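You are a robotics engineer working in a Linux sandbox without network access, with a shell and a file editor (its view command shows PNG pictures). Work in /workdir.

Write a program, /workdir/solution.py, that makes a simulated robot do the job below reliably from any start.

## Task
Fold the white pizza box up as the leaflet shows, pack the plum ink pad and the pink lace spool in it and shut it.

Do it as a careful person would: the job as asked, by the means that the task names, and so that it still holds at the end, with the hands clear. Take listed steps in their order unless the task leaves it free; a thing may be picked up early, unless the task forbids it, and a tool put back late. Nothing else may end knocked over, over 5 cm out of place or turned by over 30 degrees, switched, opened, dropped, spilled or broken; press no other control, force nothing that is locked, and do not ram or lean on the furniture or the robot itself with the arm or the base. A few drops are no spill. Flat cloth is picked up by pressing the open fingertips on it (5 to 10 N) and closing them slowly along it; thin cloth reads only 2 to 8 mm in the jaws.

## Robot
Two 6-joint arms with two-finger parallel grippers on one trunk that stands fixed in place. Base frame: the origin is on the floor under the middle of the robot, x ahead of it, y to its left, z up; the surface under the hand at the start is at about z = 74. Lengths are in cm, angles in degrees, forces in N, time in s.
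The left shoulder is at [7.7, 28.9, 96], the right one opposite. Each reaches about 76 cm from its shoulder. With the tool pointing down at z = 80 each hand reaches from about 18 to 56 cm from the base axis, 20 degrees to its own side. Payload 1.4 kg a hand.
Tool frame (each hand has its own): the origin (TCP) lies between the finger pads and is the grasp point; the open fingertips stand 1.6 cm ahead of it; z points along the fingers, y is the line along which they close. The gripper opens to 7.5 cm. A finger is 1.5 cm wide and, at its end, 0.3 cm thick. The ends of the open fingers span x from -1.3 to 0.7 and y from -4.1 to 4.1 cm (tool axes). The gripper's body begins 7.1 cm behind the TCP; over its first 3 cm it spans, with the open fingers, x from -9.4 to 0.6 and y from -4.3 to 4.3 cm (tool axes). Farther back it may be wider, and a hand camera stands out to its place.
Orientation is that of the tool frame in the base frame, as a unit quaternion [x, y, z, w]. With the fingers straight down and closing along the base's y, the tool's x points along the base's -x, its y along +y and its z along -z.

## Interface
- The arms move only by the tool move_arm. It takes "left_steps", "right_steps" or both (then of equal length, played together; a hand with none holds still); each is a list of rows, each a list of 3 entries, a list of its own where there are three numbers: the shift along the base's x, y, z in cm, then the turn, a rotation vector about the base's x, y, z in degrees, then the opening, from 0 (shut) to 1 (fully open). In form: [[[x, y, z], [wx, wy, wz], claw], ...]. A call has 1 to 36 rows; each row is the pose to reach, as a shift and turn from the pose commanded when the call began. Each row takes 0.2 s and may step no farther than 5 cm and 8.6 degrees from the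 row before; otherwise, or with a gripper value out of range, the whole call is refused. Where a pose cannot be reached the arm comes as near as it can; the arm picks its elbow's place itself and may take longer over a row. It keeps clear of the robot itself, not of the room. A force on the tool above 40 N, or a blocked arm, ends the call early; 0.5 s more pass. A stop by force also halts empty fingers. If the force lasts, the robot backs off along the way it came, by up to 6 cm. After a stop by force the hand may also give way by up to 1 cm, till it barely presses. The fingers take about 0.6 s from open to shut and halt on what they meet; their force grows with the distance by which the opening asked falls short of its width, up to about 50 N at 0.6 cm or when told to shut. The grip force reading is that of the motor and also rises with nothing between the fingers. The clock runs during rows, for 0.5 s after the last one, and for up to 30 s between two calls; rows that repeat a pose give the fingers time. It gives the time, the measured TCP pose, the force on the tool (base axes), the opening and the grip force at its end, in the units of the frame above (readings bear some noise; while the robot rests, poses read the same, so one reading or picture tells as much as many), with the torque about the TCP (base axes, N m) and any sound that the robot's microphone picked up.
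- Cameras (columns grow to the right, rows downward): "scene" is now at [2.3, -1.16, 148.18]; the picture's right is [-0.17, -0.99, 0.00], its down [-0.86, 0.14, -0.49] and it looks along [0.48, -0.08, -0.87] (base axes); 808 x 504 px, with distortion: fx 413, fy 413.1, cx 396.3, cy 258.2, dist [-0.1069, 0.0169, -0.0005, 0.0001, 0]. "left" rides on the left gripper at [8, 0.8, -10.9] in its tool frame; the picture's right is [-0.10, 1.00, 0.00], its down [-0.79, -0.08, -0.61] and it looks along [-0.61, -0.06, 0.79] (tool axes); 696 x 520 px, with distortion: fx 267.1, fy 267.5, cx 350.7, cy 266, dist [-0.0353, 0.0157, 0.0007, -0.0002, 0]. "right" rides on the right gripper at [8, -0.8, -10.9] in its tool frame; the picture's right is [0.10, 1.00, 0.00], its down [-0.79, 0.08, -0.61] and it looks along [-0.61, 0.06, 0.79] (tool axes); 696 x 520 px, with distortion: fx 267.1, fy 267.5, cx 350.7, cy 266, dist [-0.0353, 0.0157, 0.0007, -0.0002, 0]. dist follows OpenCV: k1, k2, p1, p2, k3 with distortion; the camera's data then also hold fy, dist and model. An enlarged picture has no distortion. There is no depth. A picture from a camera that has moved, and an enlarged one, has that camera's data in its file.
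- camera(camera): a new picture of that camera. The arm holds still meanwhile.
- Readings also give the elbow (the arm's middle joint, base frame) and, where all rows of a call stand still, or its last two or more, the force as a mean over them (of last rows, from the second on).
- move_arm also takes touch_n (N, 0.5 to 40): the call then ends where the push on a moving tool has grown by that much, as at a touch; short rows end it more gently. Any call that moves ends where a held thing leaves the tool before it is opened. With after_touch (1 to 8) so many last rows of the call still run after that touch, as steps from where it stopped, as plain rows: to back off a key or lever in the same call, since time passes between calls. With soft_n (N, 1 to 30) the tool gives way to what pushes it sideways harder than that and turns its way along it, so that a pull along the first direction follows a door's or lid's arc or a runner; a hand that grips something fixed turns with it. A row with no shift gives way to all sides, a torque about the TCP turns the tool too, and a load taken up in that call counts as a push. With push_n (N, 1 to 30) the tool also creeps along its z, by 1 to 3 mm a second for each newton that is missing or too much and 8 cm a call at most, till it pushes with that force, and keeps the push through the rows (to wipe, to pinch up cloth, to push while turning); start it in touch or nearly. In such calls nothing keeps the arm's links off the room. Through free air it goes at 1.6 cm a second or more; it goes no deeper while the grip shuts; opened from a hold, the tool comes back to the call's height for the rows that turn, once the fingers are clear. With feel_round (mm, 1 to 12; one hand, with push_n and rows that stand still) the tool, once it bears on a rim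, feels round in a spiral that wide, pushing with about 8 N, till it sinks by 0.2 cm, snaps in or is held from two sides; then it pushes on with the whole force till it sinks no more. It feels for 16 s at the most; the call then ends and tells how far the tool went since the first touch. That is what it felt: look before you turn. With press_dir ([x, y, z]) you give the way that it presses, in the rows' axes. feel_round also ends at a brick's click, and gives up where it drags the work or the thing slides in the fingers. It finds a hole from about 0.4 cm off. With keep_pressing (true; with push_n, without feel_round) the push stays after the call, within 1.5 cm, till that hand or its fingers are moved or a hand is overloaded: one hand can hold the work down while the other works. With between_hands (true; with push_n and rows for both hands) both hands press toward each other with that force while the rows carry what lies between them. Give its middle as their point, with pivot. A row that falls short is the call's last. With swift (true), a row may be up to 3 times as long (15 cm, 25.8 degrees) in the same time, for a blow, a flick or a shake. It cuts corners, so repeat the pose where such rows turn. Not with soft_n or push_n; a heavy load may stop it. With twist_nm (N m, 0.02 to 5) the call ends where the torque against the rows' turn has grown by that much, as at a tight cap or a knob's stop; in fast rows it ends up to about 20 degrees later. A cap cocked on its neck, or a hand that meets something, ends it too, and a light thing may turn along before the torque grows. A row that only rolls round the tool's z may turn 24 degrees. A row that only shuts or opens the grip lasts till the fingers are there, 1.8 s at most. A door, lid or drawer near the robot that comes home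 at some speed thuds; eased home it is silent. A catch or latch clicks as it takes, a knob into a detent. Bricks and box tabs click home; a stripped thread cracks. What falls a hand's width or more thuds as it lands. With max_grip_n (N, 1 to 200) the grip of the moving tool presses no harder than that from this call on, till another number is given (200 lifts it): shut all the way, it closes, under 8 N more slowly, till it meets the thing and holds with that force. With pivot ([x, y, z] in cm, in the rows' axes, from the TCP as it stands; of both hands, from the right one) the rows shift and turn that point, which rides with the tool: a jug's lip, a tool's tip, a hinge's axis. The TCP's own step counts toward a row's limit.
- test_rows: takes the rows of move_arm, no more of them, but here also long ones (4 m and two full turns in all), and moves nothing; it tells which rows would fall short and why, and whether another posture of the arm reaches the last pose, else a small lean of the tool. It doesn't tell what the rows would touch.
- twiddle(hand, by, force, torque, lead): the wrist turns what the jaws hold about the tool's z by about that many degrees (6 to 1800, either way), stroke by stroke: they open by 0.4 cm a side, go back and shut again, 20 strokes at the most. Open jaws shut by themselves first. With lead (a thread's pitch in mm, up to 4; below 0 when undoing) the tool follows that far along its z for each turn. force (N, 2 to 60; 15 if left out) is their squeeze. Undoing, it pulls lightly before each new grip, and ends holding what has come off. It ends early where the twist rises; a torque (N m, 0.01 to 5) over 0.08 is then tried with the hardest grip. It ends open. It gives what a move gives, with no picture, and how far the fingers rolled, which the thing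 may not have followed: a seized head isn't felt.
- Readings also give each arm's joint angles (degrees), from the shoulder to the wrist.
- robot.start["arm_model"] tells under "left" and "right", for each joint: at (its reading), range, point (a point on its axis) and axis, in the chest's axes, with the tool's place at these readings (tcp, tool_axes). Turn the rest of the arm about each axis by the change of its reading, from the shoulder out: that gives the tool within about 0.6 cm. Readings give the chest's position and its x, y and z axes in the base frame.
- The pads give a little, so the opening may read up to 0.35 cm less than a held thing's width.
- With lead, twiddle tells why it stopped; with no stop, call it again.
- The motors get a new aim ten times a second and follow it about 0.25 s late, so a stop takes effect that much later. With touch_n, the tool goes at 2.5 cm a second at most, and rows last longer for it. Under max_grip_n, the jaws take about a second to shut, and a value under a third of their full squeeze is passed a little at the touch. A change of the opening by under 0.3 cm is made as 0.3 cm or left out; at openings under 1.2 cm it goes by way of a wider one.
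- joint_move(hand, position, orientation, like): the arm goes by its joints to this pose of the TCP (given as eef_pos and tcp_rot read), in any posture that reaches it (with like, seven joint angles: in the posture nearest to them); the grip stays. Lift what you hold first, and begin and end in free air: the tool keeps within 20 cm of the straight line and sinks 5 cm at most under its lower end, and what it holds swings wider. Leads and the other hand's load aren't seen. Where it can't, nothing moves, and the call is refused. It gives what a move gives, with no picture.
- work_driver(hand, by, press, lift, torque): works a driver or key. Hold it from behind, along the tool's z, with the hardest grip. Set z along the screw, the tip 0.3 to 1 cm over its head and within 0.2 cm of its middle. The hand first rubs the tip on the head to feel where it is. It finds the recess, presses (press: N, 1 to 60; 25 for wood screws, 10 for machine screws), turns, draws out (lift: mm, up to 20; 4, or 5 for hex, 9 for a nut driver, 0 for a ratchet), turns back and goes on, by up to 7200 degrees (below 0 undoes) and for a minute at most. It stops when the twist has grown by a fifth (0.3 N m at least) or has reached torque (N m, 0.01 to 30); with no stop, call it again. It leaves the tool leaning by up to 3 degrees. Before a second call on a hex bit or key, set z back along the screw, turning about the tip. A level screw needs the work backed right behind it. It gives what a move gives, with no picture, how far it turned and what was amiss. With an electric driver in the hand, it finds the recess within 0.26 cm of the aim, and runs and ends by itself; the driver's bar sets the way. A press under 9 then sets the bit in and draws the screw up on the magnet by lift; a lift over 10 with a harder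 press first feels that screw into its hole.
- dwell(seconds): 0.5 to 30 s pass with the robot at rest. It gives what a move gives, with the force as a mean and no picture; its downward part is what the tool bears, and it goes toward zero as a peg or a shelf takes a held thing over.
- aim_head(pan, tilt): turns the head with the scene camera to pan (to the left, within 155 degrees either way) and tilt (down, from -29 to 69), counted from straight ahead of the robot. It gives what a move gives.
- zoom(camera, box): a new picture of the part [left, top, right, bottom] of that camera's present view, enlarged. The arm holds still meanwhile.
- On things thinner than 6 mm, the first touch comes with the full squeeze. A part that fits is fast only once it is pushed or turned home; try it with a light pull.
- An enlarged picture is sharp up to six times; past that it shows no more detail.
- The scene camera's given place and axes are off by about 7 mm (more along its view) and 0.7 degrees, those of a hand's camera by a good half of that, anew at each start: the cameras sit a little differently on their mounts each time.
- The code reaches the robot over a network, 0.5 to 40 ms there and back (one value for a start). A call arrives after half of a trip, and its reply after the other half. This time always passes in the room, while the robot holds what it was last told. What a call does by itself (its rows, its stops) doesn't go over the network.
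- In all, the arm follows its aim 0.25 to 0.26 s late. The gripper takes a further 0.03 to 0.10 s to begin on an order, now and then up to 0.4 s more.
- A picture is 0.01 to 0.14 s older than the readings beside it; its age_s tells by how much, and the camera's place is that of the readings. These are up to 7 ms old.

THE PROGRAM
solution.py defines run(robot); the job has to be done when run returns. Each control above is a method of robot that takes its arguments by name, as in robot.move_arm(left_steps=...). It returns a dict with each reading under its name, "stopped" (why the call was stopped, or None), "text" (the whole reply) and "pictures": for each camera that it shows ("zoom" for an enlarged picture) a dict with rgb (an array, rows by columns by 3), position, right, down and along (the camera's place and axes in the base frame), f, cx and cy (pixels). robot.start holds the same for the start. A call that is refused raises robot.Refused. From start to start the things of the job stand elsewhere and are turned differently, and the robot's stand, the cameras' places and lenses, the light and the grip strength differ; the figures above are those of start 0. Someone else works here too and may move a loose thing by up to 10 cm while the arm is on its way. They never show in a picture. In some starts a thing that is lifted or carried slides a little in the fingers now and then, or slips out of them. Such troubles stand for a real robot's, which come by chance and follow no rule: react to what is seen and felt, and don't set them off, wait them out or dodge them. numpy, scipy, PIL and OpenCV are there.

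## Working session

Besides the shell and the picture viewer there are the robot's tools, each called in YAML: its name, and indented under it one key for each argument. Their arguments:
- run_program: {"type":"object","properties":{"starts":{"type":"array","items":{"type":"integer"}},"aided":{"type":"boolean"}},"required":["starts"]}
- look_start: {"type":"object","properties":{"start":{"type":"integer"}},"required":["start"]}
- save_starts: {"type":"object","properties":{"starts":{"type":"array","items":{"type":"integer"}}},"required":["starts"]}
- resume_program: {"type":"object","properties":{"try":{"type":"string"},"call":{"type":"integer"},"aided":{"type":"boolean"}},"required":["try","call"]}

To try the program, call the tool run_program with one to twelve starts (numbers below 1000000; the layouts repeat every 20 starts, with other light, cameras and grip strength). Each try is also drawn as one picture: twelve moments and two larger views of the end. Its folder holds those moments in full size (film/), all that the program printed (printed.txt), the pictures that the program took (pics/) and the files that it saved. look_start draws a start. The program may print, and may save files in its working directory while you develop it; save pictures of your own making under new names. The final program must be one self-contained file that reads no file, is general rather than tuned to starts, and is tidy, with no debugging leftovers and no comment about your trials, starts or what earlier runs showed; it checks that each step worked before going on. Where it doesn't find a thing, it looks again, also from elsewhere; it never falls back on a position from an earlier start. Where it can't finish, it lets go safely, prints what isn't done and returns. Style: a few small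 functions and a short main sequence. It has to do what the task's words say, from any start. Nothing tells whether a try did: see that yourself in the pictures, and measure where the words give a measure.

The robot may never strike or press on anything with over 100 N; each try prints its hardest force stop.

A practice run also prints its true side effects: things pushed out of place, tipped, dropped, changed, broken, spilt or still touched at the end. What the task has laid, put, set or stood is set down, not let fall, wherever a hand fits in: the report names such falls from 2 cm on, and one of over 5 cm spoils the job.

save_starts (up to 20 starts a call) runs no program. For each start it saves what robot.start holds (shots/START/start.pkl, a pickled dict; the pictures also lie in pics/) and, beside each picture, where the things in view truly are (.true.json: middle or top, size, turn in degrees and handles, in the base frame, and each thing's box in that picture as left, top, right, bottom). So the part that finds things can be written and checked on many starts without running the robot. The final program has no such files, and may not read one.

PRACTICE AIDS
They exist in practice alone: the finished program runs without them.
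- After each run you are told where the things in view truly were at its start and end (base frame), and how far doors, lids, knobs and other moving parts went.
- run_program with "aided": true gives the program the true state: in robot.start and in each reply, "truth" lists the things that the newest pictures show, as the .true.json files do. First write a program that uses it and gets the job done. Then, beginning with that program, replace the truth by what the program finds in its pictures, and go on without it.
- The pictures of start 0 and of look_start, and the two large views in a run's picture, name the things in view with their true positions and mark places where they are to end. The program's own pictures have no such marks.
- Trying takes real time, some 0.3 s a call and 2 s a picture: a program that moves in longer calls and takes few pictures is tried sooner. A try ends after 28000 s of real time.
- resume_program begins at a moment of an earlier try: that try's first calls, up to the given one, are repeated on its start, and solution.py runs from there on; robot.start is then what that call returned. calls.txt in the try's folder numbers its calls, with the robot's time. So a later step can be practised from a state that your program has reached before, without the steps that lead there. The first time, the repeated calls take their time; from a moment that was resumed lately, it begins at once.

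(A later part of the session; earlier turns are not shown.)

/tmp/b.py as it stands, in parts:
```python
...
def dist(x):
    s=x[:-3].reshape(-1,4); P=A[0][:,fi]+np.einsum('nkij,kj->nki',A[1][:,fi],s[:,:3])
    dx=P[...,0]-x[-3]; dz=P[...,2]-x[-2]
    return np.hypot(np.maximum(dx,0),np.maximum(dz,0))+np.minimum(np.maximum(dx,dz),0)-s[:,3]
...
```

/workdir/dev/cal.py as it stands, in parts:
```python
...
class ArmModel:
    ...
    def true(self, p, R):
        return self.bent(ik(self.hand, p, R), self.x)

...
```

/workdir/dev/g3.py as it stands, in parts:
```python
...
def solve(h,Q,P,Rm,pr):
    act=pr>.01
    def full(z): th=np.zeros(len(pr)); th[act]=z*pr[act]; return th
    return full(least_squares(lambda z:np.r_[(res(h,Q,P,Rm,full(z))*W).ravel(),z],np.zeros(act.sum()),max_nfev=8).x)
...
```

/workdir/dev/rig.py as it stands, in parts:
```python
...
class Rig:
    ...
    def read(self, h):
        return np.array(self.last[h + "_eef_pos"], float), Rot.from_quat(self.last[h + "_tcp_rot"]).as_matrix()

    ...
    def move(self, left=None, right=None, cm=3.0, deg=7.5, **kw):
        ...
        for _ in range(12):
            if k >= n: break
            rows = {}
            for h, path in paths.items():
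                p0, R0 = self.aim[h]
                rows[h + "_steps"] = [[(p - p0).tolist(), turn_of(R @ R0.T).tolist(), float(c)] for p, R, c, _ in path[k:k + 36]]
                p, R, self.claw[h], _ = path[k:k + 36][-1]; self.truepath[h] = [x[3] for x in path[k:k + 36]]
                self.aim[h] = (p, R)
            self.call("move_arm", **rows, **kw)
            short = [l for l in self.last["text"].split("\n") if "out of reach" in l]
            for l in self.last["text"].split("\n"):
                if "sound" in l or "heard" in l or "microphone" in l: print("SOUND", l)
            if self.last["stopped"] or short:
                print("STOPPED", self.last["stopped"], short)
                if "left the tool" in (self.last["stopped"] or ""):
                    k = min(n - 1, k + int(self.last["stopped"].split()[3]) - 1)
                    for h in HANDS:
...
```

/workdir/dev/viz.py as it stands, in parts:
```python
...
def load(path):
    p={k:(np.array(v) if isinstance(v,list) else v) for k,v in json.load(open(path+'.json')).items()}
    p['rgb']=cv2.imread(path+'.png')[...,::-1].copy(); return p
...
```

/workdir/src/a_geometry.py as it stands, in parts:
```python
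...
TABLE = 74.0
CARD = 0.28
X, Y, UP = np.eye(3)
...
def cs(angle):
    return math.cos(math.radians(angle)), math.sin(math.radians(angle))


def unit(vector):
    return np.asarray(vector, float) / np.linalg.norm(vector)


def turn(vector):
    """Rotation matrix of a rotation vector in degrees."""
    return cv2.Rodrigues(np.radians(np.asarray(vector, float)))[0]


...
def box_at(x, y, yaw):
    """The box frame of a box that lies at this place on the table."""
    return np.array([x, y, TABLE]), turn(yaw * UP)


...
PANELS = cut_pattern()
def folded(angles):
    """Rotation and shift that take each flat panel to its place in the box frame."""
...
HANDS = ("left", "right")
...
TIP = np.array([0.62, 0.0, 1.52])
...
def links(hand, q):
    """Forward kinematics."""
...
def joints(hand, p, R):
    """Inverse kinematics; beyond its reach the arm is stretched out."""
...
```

```bash
cd /workdir && cat > src/b_seeing.py <<'E'


# ---------------------------------------------------------------- seeing

class Camera:
    """A picture, with the place and the lens that it was taken through."""

    def __init__(self, picture):
        self.image = cv2.GaussianBlur(picture["rgb"].astype(np.float32), (0, 0), 0.8) + 1
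        self.p = np.array(picture["position"], float)
        left, _, right = np.linalg.svd(np.column_stack([picture[axis] for axis in ("right", "down", "along")]))
        self.R = left @ right
        self.f = np.array([picture["f"], picture.get("fy", picture["f"])], float)
        self.c = np.array([picture["cx"], picture["cy"]], float)
        self.dist = np.array(picture.get("dist", np.zeros(5)), float)

    def at(self, p, R):
        other = copy.copy(self)
        other.p, other.R = p, R
        return other

    def nudged(self, x, centre):
        R = turn(x[3:])
        return self.at(centre + R @ (self.p - centre) + x[:3], R @ self.R)

    def pixels(self, points):
        d = (np.asarray(points) - self.p) @ self.R
        xy = d[..., :2] / np.maximum(d[..., 2:], 0.1)
        r2 = np.minimum((xy**2).sum(-1, keepdims=True), 4.0)
        k1, k2, p1, p2 = self.dist[:4]
        skew = 2 * xy[..., :1] * xy[..., 1:] * [p1, p2] + (r2 + 2 * xy**2) * [p2, p1]
        return self.c + self.f * (xy * (1 + k1 * r2 + k2 * r2**2) + skew)

    def on_level(self, pixels, z):
        K = np.array([[self.f[0], 0, self.c[0]], [0, self.f[1], self.c[1]], [0, 0, 1]])
        xy = cv2.undistortPoints(np.array(pixels, float).reshape(-1, 1, 2), K, self.dist).reshape(-1, 2)
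        rays = np.column_stack([xy, np.ones(len(xy))]) @ self.R.T
        return self.p + rays * ((z - self.p[2]) / rays[:, 2:])

    def whiteness(self):
        return 2 * self.image[..., 2] / (self.image[..., 0] + self.image[..., 1])

    def dark(self, share):
        brightness = self.image.max(2)
        return (brightness < share * np.percentile(brightness[::4, ::4], 90)).astype(np.uint8)

    def from_above(self, image):
        """The image laid on the table, in the cells of GRID."""
        return cv2.remap(image, self.pixels(GRID).astype(np.float32), None, cv2.INTER_LINEAR)


CELL = 0.5
GRID = np.dstack([*np.meshgrid(np.arange(10, 90, CELL), np.arange(-65, 65, CELL), indexing="ij"), np.full((160, 260), TABLE)])


def sample(image, pixels):
    return map_coordinates(image, [pixels[..., 1], pixels[..., 0]], order=1, cval=np.nan)


def fill(canvas, polygons, value):
    for polygon in np.clip(polygons, -2000, 4000):
        cv2.fillPoly(canvas, [np.round(16 * polygon).astype(np.int32)], value, shift=4)
    return canvas


def climb(score, x, directions, steps):
    """Pattern search for the greatest score."""
    best = score(x)
    for step in steps:
        for _ in range(10):
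            before = best
            for direction in directions:
                for trial in (x + step * direction, x - step * direction):
                    value = score(trial)
                    if value > best:
                        x, best = trial, value
                        break
            if best == before:
                break
    return x, best


def cut_edges(length, clear):
    """The blank's cut edges in short pieces: panel number, both ends and outward normal of each."""
    outlines = [np.array(panel[3], np.float32) for panel in PANELS.values()]
    pieces = []
    for number, outline in enumerate(outlines):
        for a, b in zip(outline, np.roll(outline, -1, 0)):
            normal = unit([(b - a)[1], (a - b)[0]])
            stops = np.linspace(a, b, int(np.linalg.norm(b - a) / length) + 1)
            for start, end in zip(stops, stops[1:]):
                beyond = [tuple(map(float, (start + end) / 2 + d * normal)) for d in clear]
                if all(cv2.pointPolygonTest(other, point, False) < 0 for other in outlines for point in beyond):
                    pieces.append((number, [[*start, 0], [*end, 0]], [*normal, 0]))
    return [np.array(column) for column in zip(*pieces)]


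CUT_PANEL, CUT_ENDS, CUT_NORMAL = cut_edges(0.9, (0.1, 0.35))
_, RIM_ENDS, RIM_NORMAL = cut_edges(0.5, (0.15, 0.5, 0.9))
FACES = np.array([[(u, v, 0) for u, v in (panel[3] + panel[3][-1:] * 12)[:12]] for panel in PANELS.values()])


def drawn(cam, box, angles, canvas):
    """Marks on the canvas where the camera would see the card's white faces, not its brown edges."""
    cam = cam.at(box[1].T @ (cam.p - box[0]), box[1].T @ cam.R)
    R, t = (np.array(column) for column in zip(*folded(angles).values()))
    half = CARD / 2 * R[:, None, :, 2]
    faces = FACES @ R.transpose(0, 2, 1) + t[:, None]
    fill(canvas, cam.pixels(np.vstack([faces + half, faces - half])), 1)
    ends = CUT_ENDS @ R[CUT_PANEL].transpose(0, 2, 1) + t[CUT_PANEL, None]
    middle, eye = (ends.mean(1) - t[:, None]) @ R, (cam.p - t[:, None]) @ R
    share = middle[..., 2:] / (middle[..., 2:] - eye[..., 2:] + 1e-9)
    hit = (middle + share * (eye - middle))[..., :2]
    covered = (hit > FACES.min(1)[:, None, :2]) & (hit < FACES.max(1)[:, None, :2]) & (share > 0.003) & (share < 1)
    facing_eye = ((eye[CUT_PANEL, 0] - CUT_ENDS[:, 0]) * CUT_NORMAL).sum(1) > 0
    strips = np.hstack([ends + half[CUT_PANEL], (ends - half[CUT_PANEL])[:, ::-1]])
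    shown = cam.pixels(strips[facing_eye & ~covered.all(2).any(0)])
    return cv2.fillPoly(canvas, list(np.round(16 * np.clip(shown, -2000, 4000)).astype(np.int32)), 0, shift=4)


def hidden_by_robot(cam, arms):
    mask = cv2.dilate(cv2.morphologyEx(cam.dark(0.4), cv2.MORPH_OPEN, np.ones((7, 7))), np.ones((7, 7)))
    for arm in arms:
        for point in np.vstack([np.linspace(a, b, 12) for a, b in zip(arm.points[1:4], arm.points[2:5])]):
            depth = (point - cam.p) @ cam.R[:, 2]
            if depth > 10:
                cv2.circle(mask, tuple(map(int, cam.pixels(point))), int(7.5 * cam.f[0] / depth), 1, -1)
    return mask > 0


def card_evidence(cam, hidden):
    """1 where the picture shows white card, -1 where it shows wood or a cut edge, 0 where unknown."""
    whiteness = cam.whiteness()
    near_grey = whiteness[~hidden & (whiteness > 0.7) & (whiteness < 1.15)][::7]
    level = np.percentile(near_grey, (20, 97)).mean()
    for _ in range(4):
        wood, card = np.median(near_grey[near_grey < level]), np.percentile(near_grey[near_grey >= level], 60)
        level = wood + 0.45 * (card - wood)
    return np.where(hidden, 0, np.clip((whiteness - level) / (0.25 * (card - wood)), -1, 1)).astype(np.float32)


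def flat_template(yaw, size=150):
    faces = (FACES @ turn(yaw * UP).T)[..., 1::-1]
    return fill(np.zeros((size, size), np.uint8), faces / CELL + size // 2, 1)


def find_blank(evidence):
    """The place of the flat blank in a view from above, and how well its shape fits there (up to 1)."""
    padded, found = cv2.copyMakeBorder(evidence, 75, 75, 75, 75, cv2.BORDER_CONSTANT, value=0), []
    for yaw in range(-60, 61, 3):
        inside = flat_template(yaw)
        around = cv2.dilate(inside, np.ones((9, 9))) - inside
        template = (inside / inside.sum() - around / around.sum()).astype(np.float32) / 2
        _, best, _, (column, row) = cv2.minMaxLoc(cv2.matchTemplate(padded, template, cv2.TM_CCORR)[:-1, :-1])
        found.append((best, *GRID[row, column, :2], yaw))
    return np.array(max(found)[1:]), max(found)[0]


def fit_box(cam, evidence, backdrop, place, angles, free):
    """Shifts the box and bends its free creases till its drawing agrees best with the picture."""
    def score(x):
        mask = drawn(cam, box_at(*x[:3]), {**angles, **dict(zip(free, x[3:]))}, backdrop.copy())
        return cv2.mean(evidence, mask)[0] * cv2.countNonZero(mask)

    x = np.r_[place, [angles[name] for name in free]]
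    axes = np.eye(len(x))
    shifts = [axes[0], axes[1], 4 * axes[2], 4 * axes[2] - 0.45 * axes[0]]
    bends = list(axes[3:]) + [axes[3 + i] - axes[3 + j] for i, a in enumerate(free) for j, b in enumerate(free) if PANELS[b][0] == a]
    x, _ = climb(score, x, shifts, (2, 0.7, 0.25))
    for _ in range(2):
        for bend in bends:
            trials = x + np.outer(np.arange(-120, 121, 3), bend)
            x = max([x, *(trial for trial in trials if trial[3:].min() > -8 and trial[3:].max() < 125)], key=score)
        x, _ = climb(score, x, shifts + [10 * bend for bend in bends], (0.3, 0.12, 0.05))
    mask = drawn(cam, box_at(*x[:3]), {**angles, **dict(zip(free, x[3:]))}, np.zeros_like(backdrop)) > 0
    return x[:3], dict(zip(free, x[3:])), evidence[mask].sum() / (abs(evidence[mask]).sum() + 1)


def fit_flat(cam, centre, box, reaches, cm, deg):
    """Moves the camera about centre till the flat blank's rim lies on the picture's edges.

    Returns the camera, how firmly the picture holds it, and the number of rim points that fit.
    """
    points, normals = (RIM_ENDS.mean(1) + CARD * UP) @ box[1].T + box[0], RIM_NORMAL @ box[1].T
    dark = cv2.dilate(cam.dark(0.3), np.ones((5, 5))).astype(np.float32)
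    x, prior = np.zeros(6), np.repeat([1 / cm, 1 / deg], 3) ** 2
    for reach in reaches:
        now = cam.nudged(x, centre)
        at = now.pixels(points)
        out = (now.pixels(points + 0.05 * np.cross(UP, normals)) - at)[:, ::-1] * [1, -1]
        out *= np.sign(((now.pixels(points + 0.05 * normals) - at) * out).sum(1))[:, None]
        out /= np.linalg.norm(out, axis=1, keepdims=True) + 1e-9
        line = at[:, None] + out[:, None] * np.arange(-reach, reach + 0.1, 0.25)[:, None]
        image, gap = (250 * cam.whiteness(), 2) if reach > 4 else (cam.image[..., 2], 1)
        step = np.nan_to_num(sample(image, line - gap * out[:, None]) - sample(image, line + gap * out[:, None]))
        step[sample(dark, line) > 0] = 0
        ok = (step.max(1) > 10) & ((points - now.p) @ now.R[:, 2] > 0.45 * np.linalg.norm(points - now.p, axis=1))
        found = line[np.arange(len(points)), step.argmax(1)][ok]

        def miss(y):
            return ((cam.nudged(y, centre).pixels(points[ok]) - found) * out[ok]).sum(1)

        scale = max(0.5, reach / 4)
        for _ in range(4):
            r = miss(x)
            J = np.column_stack([(miss(x + 1e-3 * axis) - r) / 1e-3 for axis in np.eye(6)])
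            weight = 1 / (1 + (r / scale) ** 2) / (4 * scale) ** 2
            firmness = J.T @ (J * weight[:, None])
            x = x - np.linalg.solve(firmness + np.diag(prior), J.T @ (weight * r) + prior * x)
    return cam.nudged(x, centre), firmness, int((abs(miss(x)) < 1).sum())


def finger_corners(cam, read, width):
    """The two fingertips' corners in the tool frame and in the hand camera's picture."""
    points, pixels = TIP + np.outer([-1, 1], (width / 2 + 0.12) * Y), []
    for x, y in (cam.pixels(read[0] + points @ read[1].T) - 20).astype(int):
        grey = cv2.resize(cam.image[y:y + 48, x:x + 40].mean(2), None, fx=6, fy=6, interpolation=cv2.INTER_CUBIC)
        _, labels = cv2.connectedComponents((grey < (np.percentile(grey, 3) + np.median(grey[:40])) / 2).astype(np.uint8))
        rows, columns = np.nonzero(labels == np.bincount(labels[-1], minlength=2)[1:].argmax() + 1)
        if not len(rows):
            return None
        pixels.append([x + (columns[rows < rows.min() + 15].mean() + 0.5) / 6 - 0.5, y + rows.min() / 6 - 0.5])
    return points, np.array(pixels)


Item = namedtuple("Item", "name hand rim height width colour")
PAD = Item("plum ink pad", "left", np.array([(u * 2.4, v * 3.4, 0) for u in (-1, 1) for v in (-1, 1)]), 1.7, 5.0,
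           lambda r, g, b: (b > 1.35 * g) & (r > 1.15 * g) & (b > 0.95 * r))
SPOOL = Item("pink lace spool", "right", np.array([(*cs(a), 0) for a in range(0, 360, 20)]) * 2.7, 1.8, 5.4,
             lambda r, g, b: (r > 1.3 * g) & (b > 0.86 * g) & (r > 1.12 * b))


def find_item(cam, item, near=None, level=TABLE):
    """The place (x, y, yaw) of an item that lies flat, from the patch of its colour; None if unseen."""
    def outline(x):
        rim = item.rim @ turn(x[2] * UP).T + [x[0], x[1], level]
        return cv2.convexHull(cam.pixels(np.vstack([rim, rim + item.height * UP])).astype(np.float32))

    def overlap(x):
        mine = outline(x)
        both = cv2.intersectConvexConvex(mine, patch)[0]
        return both / (cv2.contourArea(mine) + cv2.contourArea(patch) - both + 1e-6)

    mask = (item.colour(*cam.image.transpose(2, 0, 1)) & (cam.image.max(2) > 30)).astype(np.uint8)
    mask = cv2.morphologyEx(cv2.morphologyEx(mask, cv2.MORPH_OPEN, np.ones((2, 2))), cv2.MORPH_CLOSE, np.ones((5, 5)))
    found = [(0.0, None)]
    for contour in cv2.findContours(mask, cv2.RETR_EXTERNAL, cv2.CHAIN_APPROX_SIMPLE)[0]:
        patch = cv2.convexHull(contour).astype(np.float32)
        x, y, _ = cam.on_level(patch.mean(0), level + item.height / 2)[0]
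        if cv2.contourArea(patch) > 150 and (near is None or math.dist((x, y), near[:2]) < 14):
            start = max((np.array([x, y, yaw]) for yaw in range(-90, 90, 15)), key=overlap)
            found.append(climb(overlap, start, np.diag([1, 1, 15]), (0.5, 0.2, 0.08, 0.03))[::-1])
    fit, place = max(found, key=lambda pair: pair[0])
    return place if fit > 0.72 else None
E
cat > /tmp/t1.py <<'E'
import sys,pickle,json,glob,time
exec(open('/workdir/src/a_geometry.py').read()+open('/workdir/src/b_seeing.py').read())
np.set_printoptions(precision=2,suppress=True,linewidth=200)
print(len(CUT_PANEL),len(RIM_ENDS))
for i in range(20):
    T={}
    for f in glob.glob(f'/workdir/shots/{i}/pics/*.true.json'):
        t=json.load(open(f)); t=t['things'] if isinstance(t,dict) else t
        T.update({x['name']:x for x in t})
    s=pickle.load(open(f'/workdir/shots/{i}/start.pkl','rb'))
    cam=Camera(s['pictures']['scene'])
    from scipy.spatial.transform import Rotation as Rot
    arms=[links(h,joints(h,np.array(s[h+'_eef_pos']),Rot.from_quat(s[h+'_tcp_rot']).as_matrix())) for h in HANDS]
    t0=time.time()
    ev=card_evidence(cam,hidden_by_robot(cam,arms))
    pl,q=find_blank(cam.from_above(ev))
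    b=T['white pizza box']; tr=np.r_[b['centre'][:2],(b['yaw']+360)%360-180]
    out=[]
    for it in (PAD,SPOOL):
        p=find_item(cam,it); t=T.get(it.name)
        out.append(None if p is None else np.r_[p[:2]-t['centre'][:2],(p[2]-t['yaw'])%180-90] if t else p)
    print(i,pl-tr,round(q,2),*out,round(time.time()-t0,1))
E
python3 /tmp/t1.py
```

```text
154 294
0 [-2.2  1.1  2. ] 0.77 None [-1.85  1.43 87.95] 0.1
1 [ 0.2 -0.1 -1. ] 0.75 None [-0.1  -0.4  71.35] 0.1
2 [ 0.6 -0.5  1. ] 0.56 [ 0.29 -0.32  4.9 ] [  0.18  -1.66 -48.65] 0.1
3 [ 0.8 -0.5 -1. ] 0.83 None [ -0.01  -0.54 -55.1 ] 0.1
4 [ 0.1 -0.7  0. ] 0.91 None [ -0.24  -0.58 -26.05] 0.1
5 [ 1.2  0.6 -1. ] 0.73 None [  1.16   0.65 -51.45] 0.1
6 [ 0.8  0.7 -2. ] 0.57 None [  0.05   0.02 -72.25] 0.1
7 [ 0.5 -0.2 -2. ] 0.7 None [  0.25  -0.51 -87.3 ] 0.1
8 [-1.3  0.9  2. ] 0.66 [-0.86 -0.04  1.25] None 0.1
9 [-0.6  0.5 -2. ] 0.69 None [ -0.57  -0.4  -60.05] 0.1
10 [0.4 0.3 0. ] 0.7 [0.09 0.1  4.5 ] [ 0.19  0.26 84.25] 0.1
11 [1.3 0.5 1. ] 0.68 None [  1.47   0.24 -77.  ] 0.1
12 [-0.7  0.5  1. ] 0.55 None [ -0.69  -0.06 -48.  ] 0.1
13 [ 0.5 -0.5 -2. ] 0.68 None None 0.1
14 [-1.3  0.1  0. ] 0.57 [-1.97 -0.44  6.75] [ -1.64  -0.04 -61.5 ] 0.1
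15 [ 0.7  0.1 -1. ] 0.72 [0.4  0.21 9.9 ] [  0.16  -0.33 -40.4 ] 0.1
16 [1.5 2.  2. ] 0.67 [0.4  1.71 9.  ] [  1.54   2.15 -16.2 ] 0.1
17 [ 0.3 -0.1 -1. ] 0.82 None [  0.     0.11 -57.7 ] 0.1
18 [0.1 1.2 2. ] 0.83 [-0.04  1.04 -0.45] [ 0.06  0.73 86.  ] 0.1
19 [-0.3 -0.3  1. ] 0.72 None [ -0.93  -0.4  -51.5 ] 0.1
```

```bash
cd /workdir && cat > /tmp/t2.py <<'E'
import sys,pickle,json,glob,time
exec(open('/workdir/src/a_geometry.py').read())
from scipy.spatial.transform import Rotation as Rot
np.set_printoptions(precision=2,suppress=True,linewidth=200)
rd=lambda r,h:(np.array(r[h+'_eef_pos']),Rot.from_quat(r[h+'_tcp_rot']).as_matrix())
seen=set()
for run in ('036','037','051','057','040','045','047','049','052','053'):
    for f in glob.glob(f'/workdir/runs/{run}*/log.pkl'):
        L=pickle.load(open(f,'rb'))
        for n,a,r in L:
            if (r.get('stopped') or 'reach' in r['text']) and n=='move_arm':
                t=[l for l in r['text'].split('\n') if 'stop' in l.lower() or 'reach' in l or 'command' in l]
                k=str(r['stopped'])[-25:]
                if k not in seen: seen.add(k); print(run,repr(r['stopped']),t)
for run in ('036','037'):
    L=pickle.load(open(glob.glob(f'/workdir/runs/{run}*/log.pkl')[0],'rb'))
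    for h in HANDS:
        prev=None
        for n,a,r in L:
            q=joints(h,*a[h]); 
            if prev is not None and abs(q-prev).max()>1 and a[h][0][2]>81.5: print(run,h,np.sign(q-prev),joints(h,*rd(r,h))-q,rd(r,h)[0]-a[h][0])
            prev=q
print(L[3][2]['text'])
E
python3 /tmp/t2.py | cut -c1-420 | head -70
```

```text
051 "stopped in row 20 (right hand): the arm was blocked (arm near the robot's body); the commanded pose is now the measured one" ['stops so far: 1', "stopped in row 20 (right hand): the arm was blocked (arm near the robot's body); the commanded pose is now the measured one"]
051 None ["right hand out of reach, approached as far as the arm can: row 1 (row 1: the arm would meet the robot's body; short by 0.9 cm and 0.0 degrees)", 'stops so far: 1']
036 left [-1. -1. -1.  1. -1. -1.] [ 0.09  0.41  0.21 -0.5   0.17  0.21] [-0.02 -0.02 -0.33]
036 left [-1. -1. -1.  1. -1. -1.] [ 0.02  0.19 -0.02  0.    0.03 -0.01] [-0.03  0.   -0.14]
036 left [-1.  1. -1. -1.  1. -1.] [-0.07 -0.07  0.02  0.06 -0.27 -0.29] [ 0.   -0.    0.07]
036 left [-1.  1. -1.  1. -1. -1.] [ 0.01  0.    0.41 -0.62  0.14  0.39] [ 0.01  0.02 -0.17]
036 left [-1. -1.  1.  1.  1. -1.] [-0.01  0.64 -0.58  0.17 -0.34  0.14] [ 0.08 -0.11 -0.21]
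036 left [-1. -1.  1.  1.  1. -1.] [-0.02  0.05 -0.18  0.28 -0.35  0.34] [-0.03 -0.09  0.06]
036 left [-1. -1. -1.  1. -1. -1.] [ 0.07  0.33 -0.33  0.32  0.11  0.2 ] [-0.02 -0.02 -0.11]
036 left [-1. -1. -1.  1.  1. -1.] [ 0.17  0.12 -0.   -0.1  -0.19  0.14] [ 0.05 -0.15 -0.06]
036 left [-1. -1. -1.  1. -1. -1.] [ 0.12  0.08  0.03  0.   -0.39  0.14] [-0.1  -0.19 -0.04]
036 left [-1. -1.  1.  1. -1. -1.] [ 0.07  0.58 -0.29  0.07 -0.47  0.35] [-0.05 -0.18 -0.14]
036 left [-1.  1. -1.  1.  1. -1.] [-0.09 -0.51  0.57 -0.03  0.02 -0.3 ] [-0.23 -0.    0.04]
036 left [-1. -1. -1.  1. -1. -1.] [-0.16  0.57 -0.14  0.07  0.18 -0.3 ] [ 0.03  0.16 -0.3 ]
036 left [-1. -1. -1.  1. -1. -1.] [ 0.05  0.07  0.36 -0.01  0.42  0.01] [-0.21  0.04 -0.23]
036 right [-1. -1. -1.  1. -1. -1.] [-0.06  0.09  0.13 -0.13 -0.4   0.34] [-0.1   0.05 -0.1 ]
036 right [-1. -1. -1.  1.  1. -1.] [  0.91  -0.27   0.56   8.68 -14.2    6.43] [-6.47  0.52 -2.07]
036 right [-1. -1. -1.  1. -1. -1.] [ 0.04 -0.27  0.51 -0.35  0.37  0.46] [-0.05 -0.14 -0.07]
036 right [-1.  1. -1.  1. -1. -1.] [-0.34 -0.2   0.36 -0.2   0.03 -0.16] [-0.03 -0.22 -0.04]
036 right [-1. -1. -1.  1. -1. -1.] [-0.02  0.02  0.67 -0.68  0.25 -0.04] [-0.03 -0.17 -0.26]
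036 right [ 1. -1.  1.  1. -1.  1.] [-0.21  0.1  -0.14  0.21 -0.54 -0.29] [ 0.01 -0.02 -0.  ]
036 right [-1. -1. -1.  1. -1. -1.] [-0.35  0.16 -0.17  0.04  0.07 -0.02] [ 0.26 -0.1  -0.02]
036 right [-1. -1. -1.  1. -1. -1.] [ 0.23  0.02  0.19 -0.42  0.56  0.69] [ 0.02 -0.01 -0.12]
036 right [-1. -1. -1.  1. -1. -1.] [ 0.01  0.23  0.03 -0.01 -0.14  0.08] [-0.08  0.01 -0.17]
036 right [-1. -1.  1.  1. -1. -1.] [ 0.2   0.18 -0.11 -0.14  0.37  0.63] [ 0.04  0.03 -0.07]
036 right [-1. -1.  1.  1. -1. -1.] [ 0.1   0.4   0.15 -0.34  0.31  0.33] [-0.05 -0.02 -0.38]
036 right [-1. -1.  1.  1. -1. -1.] [-0.04  0.39 -0.03 -0.26 -0.54  0.24] [-0.08  0.12 -0.19]
036 right [-1. -1. -1.  1. -1. -1.] [-0.22  0.47 -0.39  0.28  0.48  0.03] [ 0.1  -0.26 -0.12]
037 left [-1. -1.  1. -1. -1. -1.] [ 0.01  0.47 -0.08 -0.02  0.13  0.2 ] [-0.02  0.03 -0.28]
037 left [-1. -1. -1.  1.  1.  1.] [-0.08  0.03  0.22 -0.05 -0.03 -0.22] [-0.1  0.1 -0.1]
037 left [-1. -1. -1.  1. -1. -1.] [ 0.02 -0.14  0.29 -0.17  0.21  0.33] [-0.11  0.03 -0.06]
037 left [-1. -1. -1.  1. -1. -1.] [-0.45  0.76 -0.5   0.43 -0.17 -0.28] [ 0.1   0.22 -0.24]
037 left [-1. -1. -1.  1.  1. -1.] [-0.29  0.32  0.4  -0.27 -0.3  -0.17] [-0.1   0.06 -0.34]
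037 left [ 1. -1. -1.  1. -1.  1.] [-0.45 -0.01  0.04  1.06  5.59 -2.62] [ 0.33  2.04 -0.58]
037 left [-1.  1.  1. -1.  1. -1.] [-0.07 -0.02 -0.32  0.47 -0.05  0.12] [0.05 0.01 0.09]
037 left [ 1. -1. -1.  1.  1.  1.] [-0.07 -0.17  0.22 -0.14 -0.21 -0.47] [-0.05  0.03  0.01]
037 left [-1. -1. -1.  1. -1. -1.] [ 0.03  0.03  0.32 -0.14 -0.01 -0.01] [-0.13  0.04 -0.17]
037 left [-1.  1. -1.  1. -1. -1.] [ 0.19 -0.13  0.08 -0.13  0.15  0.2 ] [ 0.02 -0.06  0.03]
037 right [-1. -1. -1.  1. -1. -1.] [-0.08  0.22 -0.18  0.1  -0.33  0.12] [-0.01  0.04 -0.05]
037 right [-1. -1.  1.  1.  1. -1.] [-0.06  0.39 -0.03 -0.32  0.02  0.11] [ 0.12 -0.02 -0.2 ]
037 right [-1. -1.  1. -1. -1. -1.] [ 0.02  0.19  0.46 -0.38  0.19  0.16] [-0.08 -0.1  -0.34]
037 right [-1. -1.  1.  1.  1.  1.] [-0.21 -0.04  0.66 -0.54 -0.13 -0.41] [-0.03 -0.2  -0.23]
037 right [-1. -1.  1.  1. -1. -1.] [-0.04  0.14 -0.06 -0.06  0.12  0.39] [ 0.03 -0.05 -0.06]
t: 145.9
left_eef_pos: [49.6, 18.02, 79.06]
left_tcp_rot: [0.702, 0.679, -0.106, 0.186]
left_wrist_force: [-2.7, 0.2, -0.1]
left_mean force: [-0.75, -0.05, 0.69]
left_moment: [-0.04, -0.01, -0.01]
left_width: 0.25
left_grip_force: 23.4
left_joint angles: [12.5, 41.1, 0.0, 92.9, 34.2, 68.1, -77.1]
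left_elbow: [24.9, 25.8, 115.9]
right_eef_pos: [39.88, -4.62, 75.84]
right_tcp_rot: [-0.664, 0.7, 0.191, 0.18]
right_wrist_force: [-2.2, -1.5, 11.6]
right_mean force: [-2.14, -1.74, 12.94]
right_moment: [0.01, -0.06, 0.01]
right_width: 0.0
right_grip_force: 44.1
right_joint angles: [31.3, 39.9, 0.0, 105.4, 17.8, 64.3, -51.8]
right_elbow: [22.19, -20.19, 116.19]
left joints allow a turn about the tool's z of: [40.0, -200.0]
chest position: [-0.01, 0.02, 95.99]
chest axes: [[1.0, 0.0, 0.0002], [0.0, 1.0, 0.0], [-0.0002, 0.0, 1.0]]
head pan, tilt: [5.0, 63.0]
```

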